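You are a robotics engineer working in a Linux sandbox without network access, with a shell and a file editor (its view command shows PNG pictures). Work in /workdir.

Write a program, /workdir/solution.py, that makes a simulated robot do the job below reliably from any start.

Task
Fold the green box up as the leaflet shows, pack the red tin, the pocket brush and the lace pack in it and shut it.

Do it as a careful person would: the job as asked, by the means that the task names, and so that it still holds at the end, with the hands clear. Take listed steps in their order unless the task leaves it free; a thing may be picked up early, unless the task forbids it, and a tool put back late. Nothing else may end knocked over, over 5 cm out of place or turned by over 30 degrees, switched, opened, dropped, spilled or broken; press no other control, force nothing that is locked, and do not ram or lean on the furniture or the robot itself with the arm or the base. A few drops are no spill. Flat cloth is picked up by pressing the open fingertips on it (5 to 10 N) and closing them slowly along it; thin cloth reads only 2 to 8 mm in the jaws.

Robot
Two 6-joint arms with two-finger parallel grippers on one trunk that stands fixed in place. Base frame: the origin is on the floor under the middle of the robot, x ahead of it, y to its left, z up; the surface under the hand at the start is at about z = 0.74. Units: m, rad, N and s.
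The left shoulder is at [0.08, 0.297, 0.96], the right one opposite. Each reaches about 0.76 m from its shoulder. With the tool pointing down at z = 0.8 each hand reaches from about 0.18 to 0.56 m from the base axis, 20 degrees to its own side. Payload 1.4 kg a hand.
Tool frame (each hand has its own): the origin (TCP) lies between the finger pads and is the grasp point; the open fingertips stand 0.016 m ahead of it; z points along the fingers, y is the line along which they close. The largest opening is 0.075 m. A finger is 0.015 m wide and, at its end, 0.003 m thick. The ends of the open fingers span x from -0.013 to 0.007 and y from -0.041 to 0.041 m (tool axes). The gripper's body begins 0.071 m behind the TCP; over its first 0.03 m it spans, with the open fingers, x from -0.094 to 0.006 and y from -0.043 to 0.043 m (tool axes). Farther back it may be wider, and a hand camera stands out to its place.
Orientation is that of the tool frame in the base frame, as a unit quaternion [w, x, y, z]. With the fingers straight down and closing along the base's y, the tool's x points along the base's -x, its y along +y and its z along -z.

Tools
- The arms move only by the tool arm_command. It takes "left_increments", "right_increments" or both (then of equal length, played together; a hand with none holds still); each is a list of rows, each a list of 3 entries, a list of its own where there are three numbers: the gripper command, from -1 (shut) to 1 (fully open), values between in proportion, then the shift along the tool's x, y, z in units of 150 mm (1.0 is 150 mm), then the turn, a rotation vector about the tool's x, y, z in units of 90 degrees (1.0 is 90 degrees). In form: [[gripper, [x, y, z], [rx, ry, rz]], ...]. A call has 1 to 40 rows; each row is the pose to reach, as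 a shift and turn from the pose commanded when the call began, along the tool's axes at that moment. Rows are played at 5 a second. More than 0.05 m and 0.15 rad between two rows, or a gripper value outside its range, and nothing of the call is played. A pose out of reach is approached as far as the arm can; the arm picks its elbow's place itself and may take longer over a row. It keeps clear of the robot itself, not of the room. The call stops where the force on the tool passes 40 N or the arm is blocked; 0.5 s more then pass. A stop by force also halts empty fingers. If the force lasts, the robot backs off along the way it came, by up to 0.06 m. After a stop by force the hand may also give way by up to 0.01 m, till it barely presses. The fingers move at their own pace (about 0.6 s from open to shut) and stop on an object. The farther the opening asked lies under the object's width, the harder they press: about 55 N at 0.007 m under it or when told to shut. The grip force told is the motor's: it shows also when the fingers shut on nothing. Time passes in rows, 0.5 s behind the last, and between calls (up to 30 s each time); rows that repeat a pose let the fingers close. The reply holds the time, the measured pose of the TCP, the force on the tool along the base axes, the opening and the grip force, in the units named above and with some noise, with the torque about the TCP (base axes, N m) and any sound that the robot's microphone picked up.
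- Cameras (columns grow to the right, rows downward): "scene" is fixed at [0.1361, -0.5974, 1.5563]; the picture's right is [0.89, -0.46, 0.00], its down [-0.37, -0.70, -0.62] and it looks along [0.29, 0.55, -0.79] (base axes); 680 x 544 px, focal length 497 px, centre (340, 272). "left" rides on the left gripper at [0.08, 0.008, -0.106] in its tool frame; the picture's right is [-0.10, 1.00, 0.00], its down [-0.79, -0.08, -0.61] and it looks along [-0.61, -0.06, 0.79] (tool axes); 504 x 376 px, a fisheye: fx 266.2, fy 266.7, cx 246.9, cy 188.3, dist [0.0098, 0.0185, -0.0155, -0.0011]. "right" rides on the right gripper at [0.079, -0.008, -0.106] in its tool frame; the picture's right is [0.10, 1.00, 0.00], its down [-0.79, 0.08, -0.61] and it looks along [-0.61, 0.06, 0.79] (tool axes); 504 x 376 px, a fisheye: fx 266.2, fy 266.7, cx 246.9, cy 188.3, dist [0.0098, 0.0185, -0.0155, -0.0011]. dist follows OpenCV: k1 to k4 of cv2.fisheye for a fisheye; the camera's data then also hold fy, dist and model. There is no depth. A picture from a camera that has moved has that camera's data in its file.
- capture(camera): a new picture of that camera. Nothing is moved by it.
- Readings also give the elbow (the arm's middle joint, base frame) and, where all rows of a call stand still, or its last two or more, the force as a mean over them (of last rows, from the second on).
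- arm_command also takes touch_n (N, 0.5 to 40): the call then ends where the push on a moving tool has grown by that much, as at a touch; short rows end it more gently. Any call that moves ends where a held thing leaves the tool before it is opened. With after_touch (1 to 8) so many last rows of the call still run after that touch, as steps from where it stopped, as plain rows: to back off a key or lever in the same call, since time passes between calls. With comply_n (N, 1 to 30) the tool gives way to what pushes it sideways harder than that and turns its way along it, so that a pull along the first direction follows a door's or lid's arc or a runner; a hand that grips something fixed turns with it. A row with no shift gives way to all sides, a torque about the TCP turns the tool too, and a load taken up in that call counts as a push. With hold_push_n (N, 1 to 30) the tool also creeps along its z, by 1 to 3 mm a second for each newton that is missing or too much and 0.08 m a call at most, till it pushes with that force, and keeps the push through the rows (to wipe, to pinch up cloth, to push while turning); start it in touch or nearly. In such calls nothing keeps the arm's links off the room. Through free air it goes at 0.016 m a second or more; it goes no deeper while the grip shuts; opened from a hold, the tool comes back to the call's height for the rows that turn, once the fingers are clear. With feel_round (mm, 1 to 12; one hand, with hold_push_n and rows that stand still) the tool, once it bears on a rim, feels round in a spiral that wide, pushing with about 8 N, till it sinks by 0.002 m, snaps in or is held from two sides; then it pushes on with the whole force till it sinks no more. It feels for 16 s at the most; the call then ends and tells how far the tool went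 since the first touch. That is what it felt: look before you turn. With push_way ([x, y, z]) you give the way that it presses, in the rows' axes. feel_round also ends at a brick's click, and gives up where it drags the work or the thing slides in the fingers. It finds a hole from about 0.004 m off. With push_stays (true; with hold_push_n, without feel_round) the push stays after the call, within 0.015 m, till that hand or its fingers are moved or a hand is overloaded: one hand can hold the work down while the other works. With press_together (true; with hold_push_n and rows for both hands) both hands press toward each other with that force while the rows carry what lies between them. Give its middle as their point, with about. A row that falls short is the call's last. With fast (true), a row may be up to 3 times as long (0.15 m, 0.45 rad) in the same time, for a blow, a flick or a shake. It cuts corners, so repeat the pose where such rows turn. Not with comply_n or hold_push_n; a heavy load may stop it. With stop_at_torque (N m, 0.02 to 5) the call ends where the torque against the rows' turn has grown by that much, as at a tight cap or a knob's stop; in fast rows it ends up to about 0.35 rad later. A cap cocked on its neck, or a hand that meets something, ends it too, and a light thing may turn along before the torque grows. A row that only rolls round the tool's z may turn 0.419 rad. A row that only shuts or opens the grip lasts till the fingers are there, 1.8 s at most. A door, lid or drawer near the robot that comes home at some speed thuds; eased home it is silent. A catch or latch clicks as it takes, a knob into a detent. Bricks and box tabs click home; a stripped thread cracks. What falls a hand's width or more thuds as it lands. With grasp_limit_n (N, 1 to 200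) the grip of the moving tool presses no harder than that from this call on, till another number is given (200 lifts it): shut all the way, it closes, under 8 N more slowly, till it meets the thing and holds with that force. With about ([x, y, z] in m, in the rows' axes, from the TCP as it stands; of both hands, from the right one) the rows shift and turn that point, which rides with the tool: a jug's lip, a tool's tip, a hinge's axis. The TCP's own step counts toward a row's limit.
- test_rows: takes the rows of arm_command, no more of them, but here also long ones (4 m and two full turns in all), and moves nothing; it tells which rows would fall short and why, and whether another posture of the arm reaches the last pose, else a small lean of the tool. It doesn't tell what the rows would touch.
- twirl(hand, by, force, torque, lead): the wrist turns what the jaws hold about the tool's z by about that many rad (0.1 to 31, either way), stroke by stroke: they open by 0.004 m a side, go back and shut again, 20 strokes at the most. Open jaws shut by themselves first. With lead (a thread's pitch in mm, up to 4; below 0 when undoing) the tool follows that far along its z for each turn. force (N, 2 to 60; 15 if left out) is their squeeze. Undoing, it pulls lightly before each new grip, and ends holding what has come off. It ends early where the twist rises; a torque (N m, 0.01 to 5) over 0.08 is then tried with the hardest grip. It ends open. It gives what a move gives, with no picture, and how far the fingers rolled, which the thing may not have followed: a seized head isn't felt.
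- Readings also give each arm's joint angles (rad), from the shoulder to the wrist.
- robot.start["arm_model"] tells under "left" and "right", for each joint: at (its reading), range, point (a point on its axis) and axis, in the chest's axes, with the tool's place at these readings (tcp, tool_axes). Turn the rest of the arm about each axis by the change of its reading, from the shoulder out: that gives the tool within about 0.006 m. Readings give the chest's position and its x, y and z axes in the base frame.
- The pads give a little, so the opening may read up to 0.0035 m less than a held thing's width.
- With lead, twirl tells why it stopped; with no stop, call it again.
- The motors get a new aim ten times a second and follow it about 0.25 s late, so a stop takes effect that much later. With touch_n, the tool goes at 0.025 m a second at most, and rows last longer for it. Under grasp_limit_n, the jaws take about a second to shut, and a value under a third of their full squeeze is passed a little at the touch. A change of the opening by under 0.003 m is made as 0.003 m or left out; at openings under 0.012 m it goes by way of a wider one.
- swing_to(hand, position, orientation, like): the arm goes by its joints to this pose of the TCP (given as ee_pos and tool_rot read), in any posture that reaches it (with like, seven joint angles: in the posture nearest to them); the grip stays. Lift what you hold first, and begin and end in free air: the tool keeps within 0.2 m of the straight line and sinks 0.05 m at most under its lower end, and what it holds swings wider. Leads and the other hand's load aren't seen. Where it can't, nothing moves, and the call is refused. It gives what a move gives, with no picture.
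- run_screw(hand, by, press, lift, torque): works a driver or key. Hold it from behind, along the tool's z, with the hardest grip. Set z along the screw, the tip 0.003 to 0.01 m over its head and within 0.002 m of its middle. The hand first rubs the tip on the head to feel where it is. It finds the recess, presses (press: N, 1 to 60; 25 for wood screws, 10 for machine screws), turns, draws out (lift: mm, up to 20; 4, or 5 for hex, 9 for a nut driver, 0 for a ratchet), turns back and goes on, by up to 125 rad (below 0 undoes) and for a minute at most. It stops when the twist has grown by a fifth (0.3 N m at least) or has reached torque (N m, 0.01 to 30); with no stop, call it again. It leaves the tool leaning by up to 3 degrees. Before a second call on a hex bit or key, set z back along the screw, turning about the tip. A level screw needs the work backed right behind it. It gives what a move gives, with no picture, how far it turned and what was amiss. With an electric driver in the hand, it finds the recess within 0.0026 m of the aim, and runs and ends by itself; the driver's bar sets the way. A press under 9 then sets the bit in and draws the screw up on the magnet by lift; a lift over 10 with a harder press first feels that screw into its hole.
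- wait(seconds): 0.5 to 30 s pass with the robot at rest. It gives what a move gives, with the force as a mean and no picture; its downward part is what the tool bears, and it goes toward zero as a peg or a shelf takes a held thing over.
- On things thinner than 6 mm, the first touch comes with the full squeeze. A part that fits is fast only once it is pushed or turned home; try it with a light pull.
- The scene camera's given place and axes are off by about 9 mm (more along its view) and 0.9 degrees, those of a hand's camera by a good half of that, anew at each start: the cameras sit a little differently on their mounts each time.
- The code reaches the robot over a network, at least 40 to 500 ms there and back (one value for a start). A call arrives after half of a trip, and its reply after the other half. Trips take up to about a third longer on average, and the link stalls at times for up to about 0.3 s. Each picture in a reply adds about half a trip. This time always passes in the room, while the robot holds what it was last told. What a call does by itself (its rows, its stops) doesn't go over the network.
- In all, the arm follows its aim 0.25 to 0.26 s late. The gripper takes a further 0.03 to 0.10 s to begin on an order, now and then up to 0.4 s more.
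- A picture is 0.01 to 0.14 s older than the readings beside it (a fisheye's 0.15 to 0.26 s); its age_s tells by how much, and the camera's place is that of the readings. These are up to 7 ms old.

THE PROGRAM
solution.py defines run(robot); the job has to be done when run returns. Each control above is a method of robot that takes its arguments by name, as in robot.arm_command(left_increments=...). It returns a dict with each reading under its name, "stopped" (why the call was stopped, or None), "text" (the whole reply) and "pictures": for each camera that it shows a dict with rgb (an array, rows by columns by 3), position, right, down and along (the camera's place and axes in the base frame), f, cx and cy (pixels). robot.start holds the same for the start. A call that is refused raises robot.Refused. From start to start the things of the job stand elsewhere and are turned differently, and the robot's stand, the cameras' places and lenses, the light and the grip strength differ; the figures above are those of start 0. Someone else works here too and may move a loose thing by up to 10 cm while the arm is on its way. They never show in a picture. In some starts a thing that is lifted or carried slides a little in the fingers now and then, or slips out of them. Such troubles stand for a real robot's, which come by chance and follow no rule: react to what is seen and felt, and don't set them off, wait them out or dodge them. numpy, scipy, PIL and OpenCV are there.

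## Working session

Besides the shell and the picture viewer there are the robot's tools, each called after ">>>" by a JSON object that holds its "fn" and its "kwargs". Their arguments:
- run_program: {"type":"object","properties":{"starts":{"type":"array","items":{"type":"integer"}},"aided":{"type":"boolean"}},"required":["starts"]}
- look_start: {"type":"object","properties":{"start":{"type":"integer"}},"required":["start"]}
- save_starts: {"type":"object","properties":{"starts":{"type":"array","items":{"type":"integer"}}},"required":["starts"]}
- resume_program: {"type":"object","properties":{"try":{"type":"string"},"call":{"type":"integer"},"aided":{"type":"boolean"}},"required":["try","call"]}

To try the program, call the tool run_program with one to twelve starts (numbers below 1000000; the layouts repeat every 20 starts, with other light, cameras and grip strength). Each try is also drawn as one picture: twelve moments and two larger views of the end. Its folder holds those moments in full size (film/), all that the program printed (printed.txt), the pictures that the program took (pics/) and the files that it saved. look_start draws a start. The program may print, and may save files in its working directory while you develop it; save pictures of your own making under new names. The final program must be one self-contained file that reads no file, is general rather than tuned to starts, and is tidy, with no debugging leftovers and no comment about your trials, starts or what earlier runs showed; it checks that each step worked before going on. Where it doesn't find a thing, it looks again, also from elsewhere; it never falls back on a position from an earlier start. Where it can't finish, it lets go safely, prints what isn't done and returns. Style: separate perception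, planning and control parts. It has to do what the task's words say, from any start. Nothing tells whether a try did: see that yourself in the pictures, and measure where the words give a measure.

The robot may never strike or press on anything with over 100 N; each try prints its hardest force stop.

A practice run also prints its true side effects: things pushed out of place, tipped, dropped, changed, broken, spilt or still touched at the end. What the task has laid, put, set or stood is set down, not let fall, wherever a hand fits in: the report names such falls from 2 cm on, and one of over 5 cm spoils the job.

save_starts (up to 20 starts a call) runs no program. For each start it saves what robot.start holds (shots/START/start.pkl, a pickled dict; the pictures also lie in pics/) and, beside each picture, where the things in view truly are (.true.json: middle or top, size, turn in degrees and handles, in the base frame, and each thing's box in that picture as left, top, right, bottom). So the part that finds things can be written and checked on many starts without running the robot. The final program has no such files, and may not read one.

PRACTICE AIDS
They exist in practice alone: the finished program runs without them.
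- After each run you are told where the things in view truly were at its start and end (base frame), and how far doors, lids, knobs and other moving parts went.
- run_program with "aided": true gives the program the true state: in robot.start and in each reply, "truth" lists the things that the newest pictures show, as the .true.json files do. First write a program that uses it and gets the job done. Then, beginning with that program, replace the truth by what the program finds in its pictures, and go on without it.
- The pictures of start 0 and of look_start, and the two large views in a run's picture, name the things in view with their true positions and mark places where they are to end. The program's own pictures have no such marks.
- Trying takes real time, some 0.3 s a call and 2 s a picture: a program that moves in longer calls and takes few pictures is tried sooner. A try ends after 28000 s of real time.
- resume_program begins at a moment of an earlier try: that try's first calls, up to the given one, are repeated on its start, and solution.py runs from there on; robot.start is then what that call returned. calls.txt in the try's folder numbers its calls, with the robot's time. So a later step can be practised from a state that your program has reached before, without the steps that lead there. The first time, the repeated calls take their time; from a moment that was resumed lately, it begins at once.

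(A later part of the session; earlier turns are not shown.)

```bash
cd /workdir; for s in 1 6 10 11 18; do echo == $s; grep -v "held thing" runs/049_start$s/log.txt | cut -c1-165 | sed 's/  */ /g'; done
```

```text
== 1
survey 12 box (425,-235,143) off [ -3.1 -11.6 -0.3 0. 0. -1.6] board (588,148,60) leaflet (665,-506,354)
41 DONE survey t74 
59 t105 o3 pry r r1.00 p0.00#0: s+19 | at (425,-233,143) d [ 1.4 -1.1] 0.0
77 t142 o5 swing r r1.00 p0.13#24: s+81 | at (423,-234,143) d [0.9 2. ] -0.7
91 t163 o7 drag r r1.00 p0.06#2: | at (387,-215,194) d [-9. 2.6] -1.0
109 t201 o9 pry r r1.00 p0.00#0: s-23 | at (383,-216,195) d [ 4. -0.4] 0.8
127 t241 o11 swing r r0.97 p0.00#0: s-82 fe--1 | at (385,-219,194) d [-1.1 3.3] -0.6
153 t281 o13 press r r1.00 p0.00#9: s-89 fe--14 be--14 | at (385,-219,194) d [0. 0.] 0.0
179 t321 o15 press r r1.00 p0.00#0: s+90 fe+-19 be+-19 | at (386,-220,194) d [-0.3 1.2] 0.0
180 DONE raise_sides t322 s+90 fe+-19 be+-19 s-89 fe--14 be--14
202 t375 o17 ear r r1.00 p0.00#10 pin: be+85 | at (385,-221,194) d [1.1 0.5] -0.4
216 t398 o19 drag r r1.00 p0.00#15: | at (379,-197,187) d [-0.7 2.4] -0.4
237 t454 o21 ear r r0.88 p0.00#10 pin: be-85 | at (379,-198,186) d [0.4 0.6] -0.3
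258 t508 o23 ear r r1.00 p0.00#0 pin: fe+85 | at (378,-199,186) d [0.9 0.4] 0.1
272 t530 o25 drag r r1.00 p0.00#30: | at (376,-232,202) d [ 1.1 -3.7] -0.6
293 t588 o27 ear r r0.74 p0.07#2 pin: s-78 fe-70 | at (411,-239,218) d [-30.1 19.8] 15.8
314 t642 o29 ear r r1.00 p0.07#4 pin: fe-85 | at (410,-239,218) d [ 0.7 -0.7] -0.2
315 DONE turn_ears t643 s+89 fe+85 be+85 s-78 fe-85 be-85
329 t669 o31 drag r r1.00 p0.06#16: | at (379,-218,195) d [-0.4 3.6] -0.3
347 t700 o33 pry r r1.00 p0.23#19: | at (377,-221,195) d [2.9 2.1] 0.2
361 t751 o35 drag r r1.00 p0.06#1: | at (395,-237,155) d [-2.6 1.2] -0.0
379 t784 o37 pry r r0.83 p0.28#22: | at (391,-241,156) d [2. 5.1] 0.7
397 t847 o39 pry r r1.00 p0.53#19: | at (390,-245,156) d [-1.3 3.7] 0.4
415 t911 o41 pry r r0.54 p0.10#18: s-89 | at (390,-251,156) d [-1.6 5.5] -0.2
433 t943 o43 pry r r0.94 p0.28#25: | at (389,-255,156) d [-0.8 4.2] 0.6
451 t974 o45 pry r r0.78 p0.13#1: in16 | at (387,-254,157) d [ 1.7 -0.2] 0.0
465 t998 o47 drag r r1.00 p0.00#0: | at (371,-84,170) d [-2. 3.2] -0.3
 ! 496 arm_command the left forearm leant on something, up to 6 N
 ! 497 arm_command the left forearm leant on something, up to 7 N
 ! 498 arm_command the left forearm leant on something, up to 9 N
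 ! 499 arm_command the left forearm leant on something, up to 9 N
 ! 500 arm_command the left forearm leant on something, up to 10 N
 ! 501 arm_command the left forearm leant on something, up to 9 N
 ! 502 arm_command the right forearm leant on something, up to 9 N
 ! 503 arm_command the left forearm leant on something, up to 7 N
 ! 504 arm_command the left forearm leant on something, up to 7 N
 ! 511 arm_command the left forearm leant on something, up to 5 N
523 t1090 o49 roll l r1.00 p0.17#4 pin: fr90 ri75 in104 s+90 fe+90 fe-90 | at (380,-88,170) d [-9.1 2.4] -0.2
 ! 528 arm_command heard: click, click
537 t1119 o51 seat r r1.00 p0.00#0: ri92 in87 | at (378,-88,170) d [2.1 0.6] -0.0
538 DONE roll_front t1120 fr90 ri92 in87 s+90 fe+90 be+84 s-90 fe-90 be-84
552 t1139 o53 drag r r1.00 p0.00#0: | at (390,-97,178) d [ 0.2 -2.9] -0.4
570 t1169 o55 pry r r1.00 p0.00#27: fl24 | at (391,-98,178) d [-1.4 1. ] 0.2
590 t1205 o57 swing r r1.00 p0.00#15: fl73 | at (395,-96,178) d [-3.3 -2.3] -0.1
608 t1238 o59 pry r r1.00 p0.00#0: w+24 | at (393,-96,178) d [1.3 0.2] -0.0
626 t1273 o61 swing r r1.00 p0.17#2: w+69 | at (396,-99,177) d [-2.8 2.9] -0.6
648 t1308 o63 press r r1.00 p0.00#0: w+66 | at (401,-94,180) d [-4.2 -4.9] 2.7
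671 t1346 o65 press r r1.00 p0.05#1: w+64 | at (403,-92,182) d [-2.5 -2.7] 1.9
694 t1383 o67 press r r1.00 p0.05#2: | at (403,-92,182) d [-0.4 -0.1] 0.3
717 t1420 o69 press r r1.00 p0.13#3: w+60 | at (407,-88,184) d [-4. -3.9] 1.6
733 t1452 o71 swing r r1.00 p0.17#2: w+70 | at (407,-88,183) d [0.4 0.7] -0.3
761 t1492 o73 press r r1.00 p0.13#6: w+40 | at (424,-59,199) d [-18.9 -28.5] 15.9
FAILED folding the wing: it stands at 40 degrees
== 6
survey 12 box (381,-192,356) off [-12.5 -0.1 -0. 0. 0. -0.2] board (312,260,84) leaflet None
41 DONE survey t91 
59 t136 o3 pry r r1.00 p0.00#0: s+24 | at (375,-193,355) d [-6. -0.9] -0.8
77 t182 o5 swing r r1.00 p0.00#0: s+82 | at (375,-192,355) d [-0.9 0.9] 0.1
91 t207 o7 drag r r1.00 p0.06#17: | at (417,-80,307) d [-7.7 -2.5] 2.3
109 t243 o9 pry r r1.00 p0.00#0: s-23 | at (415,-80,307) d [-0.9 -0.7] 0.1
125 t282 o11 swing r r1.00 p0.00#0: s-82 | at (416,-82,307) d [ 1.6 -0.7] -0.2
151 t330 o13 press r r1.00 p0.00#0: s-92 fe--26 be--26 | at (415,-81,307) d [-1.2 -0.1] 0.1
177 t379 o15 press r r1.00 p0.00#9: s+88 fe+-12 be+-12 | at (415,-80,307) d [-0.2 0.3] -0.1
178 DONE raise_sides t381 s+88 fe+-12 be+-12 s-92 fe--26 be--26
FAILED neither hand can reach to ear
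== 10
survey 10 box (280,-214,197) off [-4.6 -4.4 0.2 0. 0. -0.4] board (340,152,135) leaflet (557,-182,351)
36 DONE survey t74 
54 t112 o3 pry r r1.00 p0.10#9: s-22 | at (278,-215,197) d [ 2.1 -0.2] 0.4
72 t150 o5 swing r r1.00 p0.17#2: s-70 | at (276,-217,197) d [2.8 1.6] -0.0
86 t172 o7 drag r r0.52 p0.00#0: | at (310,-227,192) d [1.9 3.2] 0.8
100 t197 o9 drag r r0.54 p0.20#4: | at (319,-227,190) d [ 4.8 -2.2] 0.8
114 t221 o11 drag r r0.35 p0.20#4: | at (335,-227,187) d [ 4.4 -3.6] 0.8
128 t243 o13 drag r r0.27 p0.20#4: | at (345,-227,186) d [-1.7 -1.7] 0.9
FAILED neither hand can reach to pry
== 11
survey 12 box (453,-180,183) off [11.8 16.6 -0.5 0. 0. 2.3] board (512,100,81) leaflet (660,-284,3)
42 DONE survey t82 
60 t120 o3 pry r r1.00 p0.23#46: s+18 | at (451,-179,183) d [ 2.1 -1.7] 0.2
78 t155 o5 swing r r1.00 p0.23#3: s+60 | at (461,-178,183) d [-10.2 0.1] -0.8
96 t186 o7 swing r r1.00 p0.23#3: s+65 | at (463,-180,182) d [-1.8 1.7] -0.7
112 t218 o9 drag l r1.00 p0.20#20: | at (418,-203,189) d [-5.5 2.6] -0.5
127 t245 o11 drag r r0.88 p0.13#21: | at (403,-205,191) d [ 0. -1.6] -0.5
141 t271 o13 drag r r0.58 p0.13#21: | at (399,-207,191) d [-0.6 -0.3] -0.4
155 t292 o15 drag r r0.38 p0.20#7: | at (388,-213,193) d [-1.7 1.4] -0.7
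173 t330 o17 pry r r1.00 p0.00#0: s-23 | at (382,-215,194) d [6.5 1. ] 0.9
191 t371 o19 swing r r0.94 p0.00#0: s-82 | at (380,-217,193) d [2.3 1. ] -0.7
217 t412 o21 press r r1.00 p0.00#9: s-96 fe--40 be--41 | at (385,-217,193) d [-4.6 1.1] -0.2
243 t452 o23 press r r1.00 p0.00#0: s+54 | at (403,-216,191) d [-17.3 3.5] -2.4
259 t487 o25 swing r r0.99 p0.17#62: s+70 | at (405,-218,190) d [-1.7 2.4] -0.9
285 t527 o27 press r r1.00 p0.05#1: s+65 | at (418,-217,189) d [-13.8 1. ] -0.6
313 t568 o29 press r r1.00 p0.05#2: s+58 | at (433,-219,187) d [-13.5 4.6] -2.4
329 t597 o31 swing r r1.00 p0.23#3: s+70 | at (434,-220,186) d [-1. 0.7] -0.9
356 t639 o33 press r r1.00 p0.13#3: s+42 fe--37 | at (523,-253,169) d [-85.7 42.3] -17.2
372 t674 o35 swing r r1.00 p0.37#87: s+62 fe--33 | at (527,-254,168) d [-4. 0.] -0.4
388 t707 o37 swing r r1.00 p0.37#87: | at (527,-253,168) d [ 0.3 -1.2] 0.1
FAILED folding the side: it stands at 62 degrees
== 18
 ! 26 arm_command right hand out of reach, approached as far as the arm can: row 14 (row 14: the arm would meet the robot's body; short by 0.002 m and 0.122 rad)
 ! 27 arm_command right hand out of reach, approached as far as the arm can: row 1 (row 1: the arm would meet the robot's body; short by 0.002 m and 0.122 rad)
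 ! 28 arm_command right hand out of reach, approached as far as the arm can: row 1 (row 1: the arm would meet the robot's body; short by 0.001 m and 0.122 rad)
FAILED the right hand's way is blocked
```

```bash
cd /workdir; wc -l src/*.py dev/*.py
```

```text
   116 src/a_geometry.py
   123 src/b_arm.py
   132 src/c_box.py
   323 src/d_vision.py
   280 src/e_planning.py
   268 src/f_folds.py
   146 src/g_actions.py
   171 src/h_control.py
   316 src/i_job.py
    15 dev/a3.py
    30 dev/a4.py
    48 dev/a5.py
    40 dev/a6.py
    13 dev/a7.py
     7 dev/all.py
    26 dev/cam.py
    48 dev/dry.py
    22 dev/e1.py
    29 dev/e2.py
    20 dev/e3.py
   121 dev/harness.py
    22 dev/lay.py
    72 dev/lib.py
    22 dev/maps.py
    85 dev/model.py
     8 dev/mont.py
    11 dev/sub.py
    15 dev/t1.py
    10 dev/t2.py
     6 dev/t3.py
    15 dev/t4.py
     1 dev/x1.py
    11 dev/x2.py
  2572 total
```

```bash
cd /workdir; cat src/a_geometry.py src/b_arm.py src/c_box.py
```

```text
import copy
import functools
import itertools
import math
import re

import cv2
import numpy as np
from scipy.optimize import least_squares

MM = 0.001
UP = np.array([0.0, 0.0, 1.0])
HANDS = ("left", "right")


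class Failure(Exception):
    """A step could not be completed."""


# =============================================================================
# Geometry
# =============================================================================

def unit(v):
    v = np.asarray(v, float)
    return v / np.linalg.norm(v)


def cross(a, b):
    return np.array([a[1] * b[2] - a[2] * b[1], a[2] * b[0] - a[0] * b[2], a[0] * b[1] - a[1] * b[0]])


def rotation(vector):
    return cv2.Rodrigues(np.asarray(vector, float))[0]


def rotation_vector(matrix):
    skew = 0.5 * np.array([matrix[2, 1] - matrix[1, 2], matrix[0, 2] - matrix[2, 0], matrix[1, 0] - matrix[0, 1]])
    sine, cosine = np.linalg.norm(skew), 0.5 * (np.trace(matrix) - 1)
    if sine < 1e-4:
        return skew if cosine > 0 else cv2.Rodrigues(np.ascontiguousarray(matrix))[0].ravel()
    return skew * (math.atan2(sine, cosine) / sine)


def turn(axis, degrees):
    return rotation(unit(axis) * math.radians(degrees))


def wrap(degrees):
    return (degrees + 180.0) % 360.0 - 180.0


class Pose:
    """A rigid transform."""

    def __init__(self, p=(0, 0, 0), R=None):
        self.p = np.array(p, float)
        self.R = np.eye(3) if R is None else np.array(R, float)

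    @staticmethod
    def planar(x, y, z, yaw):
        return Pose((x, y, z), turn(UP, yaw))

    @staticmethod
    def from_quaternion(p, q):
        q = unit(q)
        size = np.linalg.norm(q[1:])
        return Pose(p, rotation(q[1:] * (2 * math.atan2(size, q[0]) / max(size, 1e-12))))

    @staticmethod
    def hinge(point, vector):
        R = rotation(vector)
        return Pose(point - R @ point, R)

    def quaternion(self):
        v = rotation_vector(self.R)
        angle = np.linalg.norm(v)
        return [math.cos(angle / 2)] + (v * (math.sin(angle / 2) / max(angle, 1e-12))).tolist()

    def yaw(self):
        return math.degrees(math.atan2(self.R[1, 0], self.R[0, 0]))

    def __matmul__(self, other):
        return Pose(self.p + self.R @ other.p, self.R @ other.R)

    def __call__(self, points):
        return np.asarray(points, float) @ self.R.T + self.p

    def inverse(self):
        return Pose(-self.R.T @ self.p, self.R.T)

    def shifted(self, shift):
        return Pose(self.p + shift, self.R)

    def nudged(self, twist):
        return Pose(self.p + twist[:3], rotation(twist[3:]) @ self.R)

    def minus(self, other):
        return np.r_[self.p - other.p, rotation_vector(self.R @ other.R.T)]

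    def towards(self, other, share):
        return self.nudged(other.minus(self) * share)


def axes_zx(z, x):
    z = unit(z)
    x = unit(np.asarray(x, float) - z * (z @ x))
    return np.column_stack([x, cross(z, x), z])


def axes_zy(z, y):
    z = unit(z)
    y = unit(np.asarray(y, float) - z * (z @ y))
    return np.column_stack([cross(y, z), y, z])


# =============================================================================
# Arm model
# =============================================================================

ARM_BASE = {"left": np.array([0.06, 0.3, 0.96]), "right": np.array([0.06, -0.3, 0.96])}
UPPER_ARM, FOREARM, WRIST_LINK = 0.264, 0.2522, 0.074
WRIST_IN_TOOL = np.array([-0.044, 0.0, -0.1663])
JOINT_STIFFNESS = np.array([70.0, 80.0, 75.0, 10.0, 9.5, 10.0])
MAX_GAP = 0.075
TIP_AHEAD = 0.016


class Posture:
    """The elbow-up posture in which an arm holds its tool at a pose."""

    def __init__(self, hand, pose):
        base, x, z = ARM_BASE[hand], pose.R[:, 0], pose.R[:, 2]
        wrist = pose(WRIST_IN_TOOL)
        heading = math.atan2(wrist[1] - base[1], wrist[0] - base[0])
        out = np.array([math.cos(heading), math.sin(heading), 0.0])
        side = np.array([-out[1], out[0], 0.0])
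        swing = math.asin(max(-1.0, min(1.0, z @ side)))
        pitch = math.atan2(z @ out, z[2]) % (2 * math.pi)
        link = math.sin(pitch) * out + math.cos(pitch) * UP
        back = math.cos(pitch) * out - math.sin(pitch) * UP
        roll = math.atan2(cross(back, x) @ z, back @ x)
        shoulder, knuckle = base + 0.02 * out, wrist - WRIST_LINK * link
        r, height = (knuckle - shoulder) @ out, knuckle[2] - shoulder[2]
        span = math.hypot(r, height)
        bend = math.acos(max(-1.0, min(1.0, (span ** 2 - UPPER_ARM ** 2 - FOREARM ** 2) / (2 * UPPER_ARM * FOREARM))))
        lift = math.atan2(r, height) - math.atan2(FOREARM * math.sin(bend), UPPER_ARM + FOREARM * math.cos(bend))
        elbow = shoulder + UPPER_ARM * (math.sin(lift) * out + math.cos(lift) * UP)
        nod = pitch - lift - bend - 0.24
        self.joints = np.array([heading, lift, bend + 0.24, nod, swing, roll])
        self.points = [base, shoulder, elbow, knuckle, wrist, wrist]
        self.axes = [UP, side, side, side, back, z]
        self.margin = min((UPPER_ARM + FOREARM - 0.004 - span) * 10, 2.814 - bend, 1.536 - abs(nod),
                          1.536 - abs(swing), 2.059 - abs(roll), 2.059 - lift, lift + 1.536)
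        self.masses = [(1.5, (shoulder + elbow) / 2), (1.0, (elbow + knuckle) / 2), (0.45, knuckle), (0.4, wrist),
                       (0.7, wrist + 0.07 * z)]

    def torques(self, wrench, origin):
        return np.array([axis @ (wrench[3:] + cross(origin - point, wrench[:3]))
                         for point, axis in zip(self.points, self.axes)])

    def stiffness(self, point):
        """The force that it takes to hold a point of the tool off its place, per metre."""
        jacobian = np.array([cross(axis, point - origin) for origin, axis in zip(self.points, self.axes)])
        return np.linalg.inv(jacobian.T @ (jacobian / JOINT_STIFFNESS[:, None]) + np.eye(3) / 2000)

    def turned(self, pose, changes):
        for point, axis, change in list(zip(self.points, self.axes, changes))[::-1]:
            pose = Pose.hinge(point, axis * change) @ pose
        return pose

    def gravity_torques(self):
        return np.array([sum(9.81 * m * cross(UP, c - point) @ axis for m, c in self.masses[first:])
                         for first, point, axis in zip((0, 0, 1, 3, 4, 4), self.points, self.axes)])


def forward(hand, joints):
    """The tool pose at given joint angles."""
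    heading, lift, elbow, nod, swing, roll = joints
    out = np.array([math.cos(heading), math.sin(heading), 0.0])

    def pitched(angle):
        return math.sin(angle) * out + math.cos(angle) * UP

    link, back = pitched(lift + elbow + nod), pitched(lift + elbow + nod + math.pi / 2)
    wrist = (ARM_BASE[hand] + 0.02 * out + UPPER_ARM * pitched(lift) + FOREARM * pitched(lift + elbow - 0.24)
             + WRIST_LINK * link)
    z = math.cos(swing) * link + math.sin(swing) * cross(UP, out)
    R = axes_zx(z, math.cos(roll) * back + math.sin(roll) * cross(z, back))
    return Pose(wrist - R @ WRIST_IN_TOOL, R)


# Balls (x, y, z, radius in mm, tool frame) that cover one finger, from its pad outward, and the rest of the hand.
FINGER_BALLS = np.array([[4, 1.5, 13, 3], [-1, 1.5, 13, 3], [-6, 1.5, 13, 3], [3, 3, 3, 4], [-15, 3, 3, 4],
                         [1, 5.5, -12, 6], [-14, 5.5, -12, 6], [-28, 5.5, -12, 6], [-2, 10, -28, 10], [-22, 10, -28, 10],
                         [-42, 10, -30, 10], [-6, 15, -46, 14], [-34, 15, -48, 14], [-62, 15, -54, 12],
                         [-6, 15, -64, 14], [-42, 15, -64, 14], [-80, 15, -65, 13]]) * MM
HAND_BALLS = np.array([[x, y, -86, 16] for x in (-9, -32, -56, -79) for y in (-30, 0, 30)]
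                      + [[-44, 0, -112, 34], [-44, 0, -140, 34], [-44, 0, -166, 38],
                         [25, 0, -115, 10], [52, 0, -115, 10], [83, 0, -112, 20]]) * MM
FINGER_COUNT = 2 * len(FINGER_BALLS)


def arm_balls(hand, pose, gap):
    """Centres and radii of balls that cover an arm; the fingers' come first."""
    finger = FINGER_BALLS + [0, gap / 2, 0, 0]
    tool = np.vstack([finger, finger * [1, -1, 1, 1], HAND_BALLS])
    posture = Posture(hand, pose)
    _, shoulder, elbow, knuckle, wrist, _ = posture.points
    links = [wrist + 0.05 * posture.axes[4], wrist - 0.05 * posture.axes[4], *np.linspace(knuckle, elbow, 5),
             *np.linspace(elbow, shoulder, 5)[1:]]
    return np.vstack([pose(tool[:, :3]), links]), np.r_[tool[:, 3], 0.034, 0.034, np.full(9, 0.05)]


class Calibration:
    """Maps what an arm's motors report to where its tool and camera truly are."""

    MEAN = np.r_[np.zeros(6), np.radians([0.03, 0.04, 0.75, 0.2]), np.zeros(6)]
    SPREAD = np.r_[np.radians([1.2, 1.2, 1.2, 2.2, 2.0, 2.0]), np.radians([0.03, 0.05, 0.3, 0.3]),
                   [0.006] * 3, [0.008] * 3]

    def __init__(self, hand, values=None):
        self.hand = hand
        self.values = self.MEAN.copy() if values is None else values

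    def true(self, read, posture=None):
        posture = posture or Posture(self.hand, read)
        return posture.turned(read, self.values[:6] + np.r_[0, self.values[6:10], 0] * posture.gravity_torques())

    def read(self, true, rounds=3):
        read = true
        for _ in range(rounds):
            read = read.nudged(true.minus(self.true(read)))
        return read

    def mount(self, nominal):
        return nominal.nudged(self.values[10:])


# =============================================================================
# Box model: panels on hinges, in mm on the flat blank. The roll-over front wall
# lies towards -y, the lid towards +y; side +1 is at +x and side -1 at -x.
# =============================================================================

TABLE_Z = 0.74
CARD = 3 * MM
BOARD, BOARD_LABEL = np.array([120, 280, 8]) * MM, 25 * MM
LEAFLET_LEAN = 38.0
GOODS = {"red tin": np.array([54, 54, 18]) * MM, "pocket brush": np.array([85, 28, 21]) * MM,
         "lace pack": np.array([80, 36, 17]) * MM}


def mirrored(outline, x=1, y=1):
    return [(a * x, b * y) for a, b in outline][::x * y]


def symmetric(half):
    return half + mirrored(half, x=-1)


class Panel:
    def __init__(self, name, parent, pivot, axis, outline):
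        self.name, self.parent = name, parent
        self.pivot, self.axis = np.array([*pivot, 0.0]) * MM, np.array([*axis, 0.0])
        self.outline = np.array(outline, float) * MM
        edges = np.roll(self.outline, -1, 0) - self.outline
        self.normals = np.column_stack([edges[:, 1], -edges[:, 0]]) / np.linalg.norm(edges, axis=1)[:, None]
        self.offsets = np.sum(self.normals * self.outline, 1)
        self.length = self.reach().max() / MM

    def reach(self):
        """How far each corner lies out from the hinge."""
        return (self.outline - self.pivot[:2]) @ cross(UP, self.axis)[:2]

    def beyond(self, xy):
        """How far points lie outside the outline (negative inside)."""
        return (xy @ self.normals.T - self.offsets).max(-1)


def make_panels():
    side = [(91.5, -78.2), (149.4, -78.2), (149.4, 78.2), (91.5, 78.2)]
    ear = [(95, 78.2), (147.5, 78.2), (147.5, 117.5), (137.3, 137.7), (95, 137.7)]
    wing = [(87.1, 144.9), (99.7, 148.9), (112.5, 159.6), (125.3, 177.6), (136.6, 199.9), (136.6, 266), (87.1, 285.3)]
    panels = [Panel("base", None, (0, 0), (1, 0), symmetric([(91.5, -81.5), (91.5, 81.5)])),
              Panel("front", "base", (0, -81.5), (-1, 0), symmetric([(91, -139.5), (91, -81.5)])),
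              Panel("rim", "front", (0, -139.5), (-1, 0), symmetric([(88.3, -146.3), (88.3, -139.5)])),
              Panel("inner", "rim", (0, -146.3), (-1, 0), symmetric([(85.8, -202.4), (88.3, -146.3)])),
              Panel("back", "base", (0, 81.5), (1, 0), symmetric([(91, 81.5), (91, 139.5)])),
              Panel("lid", "back", (0, 139.5), (1, 0), symmetric([(87.1, 139.5), (87.1, 292.7)])),
              Panel("flap", "lid", (0, 292.7), (1, 0), symmetric([(82, 292.7), (70.3, 342.4)]))]
    for s in (1, -1):
        panels += [Panel(("side", s), "base", (91.5 * s, 0), (0, -s), mirrored(side, s)),
                   Panel(("front ear", s), ("side", s), (0, -78.2), (-1, 0), mirrored(ear, s, -1)),
                   Panel(("back ear", s), ("side", s), (0, 78.2), (1, 0), mirrored(ear, s)),
                   Panel(("wing", s), "lid", (87.1 * s, 0), (0, -s), mirrored(wing, s))]
    return {panel.name: panel for panel in panels}


PANELS = make_panels()
HINGES = [name for name in PANELS if name != "base"]


def hinges_above(name):
    return [] if name == "base" else [name] + hinges_above(PANELS[name].parent)


def family(name):
    """A panel and all that hang on it."""
    return [other for other in HINGES if name in hinges_above(other)]


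def edge_samples(panel, step=0.006):
    """Points along a panel's outline and the outward direction at each."""
    points, outward = [], []
    for a, b, normal in zip(panel.outline, np.roll(panel.outline, -1, 0), panel.normals):
        count = max(1, round(np.linalg.norm(b - a) / step))
        points += [[*(a + (b - a) * (k + 0.5) / count), 0.0] for k in range(count)]
        outward += [[*normal, 0.0]] * count
    points = np.array(points)
    on_tab = (points[:, 1] < -202 * MM) & (abs(abs(points[:, 0]) - 50.5 * MM) < 15.5 * MM)
    points[on_tab, 1] -= 2.6 * MM
    return points, np.array(outward)


EDGES = {name: edge_samples(panel) for name, panel in PANELS.items()}


class Box:
    """Where the box stands (origin on the table under its middle) and its fold angles in degrees."""

    def __init__(self, pose, angles=None):
        self.pose = pose
        self.angles = {name: 0.0 for name in HINGES} | (angles or {})

    def folded(self, angles):
        return Box(self.pose, self.angles | angles)

    def frames(self):
        frames = {"base": self.pose @ Pose((0, 0, CARD / 2))}
        for name in HINGES:
            panel = PANELS[name]
            frames[name] = frames[panel.parent] @ Pose.hinge(panel.pivot, panel.axis * math.radians(self.angles[name]))
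        return frames

    def at(self, x, y, z):
        return self.pose(np.array([x, y, z]) * MM)

    def on(self, name, x, y, z=0.0):
        return self.frames()[name](np.array([x, y, z]) * MM)

    def crease(self, name, along=0.0):
        """A hinge's frame, `along` mm from its middle: x runs out over the unfolded panel, z off its parent."""
        panel = PANELS[name]
        out, corners = cross(UP, panel.axis), panel.outline[np.argsort(panel.reach())[:2]]
        origin = panel.pivot + panel.axis * (np.r_[corners.mean(0), 0] @ panel.axis - along * MM)
        return self.frames()[panel.parent] @ Pose(origin, axes_zx(UP, out))

    def way(self, x, y, z):
        return self.pose.R @ unit([x, y, z])

    def depths(self, origin, rays, frames=None):
        """Distance along each ray to the nearest panel, and that panel's index (-1 for none)."""
        nearest, index = np.full(len(rays), np.inf), np.full(len(rays), -1)
        for k, (name, frame) in enumerate((frames or self.frames()).items()):
            o, d = (origin - frame.p) @ frame.R, rays @ frame.R
            t = -o[2] / np.where(abs(d[:, 2]) < 1e-9, 1e-9, d[:, 2])
            hit = (t > 0) & (t < nearest) & (PANELS[name].beyond(o[:2] + d[:, :2] * t[:, None]) < 0.3 * MM)
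            nearest[hit], index[hit] = t[hit], k
        return nearest, index
```

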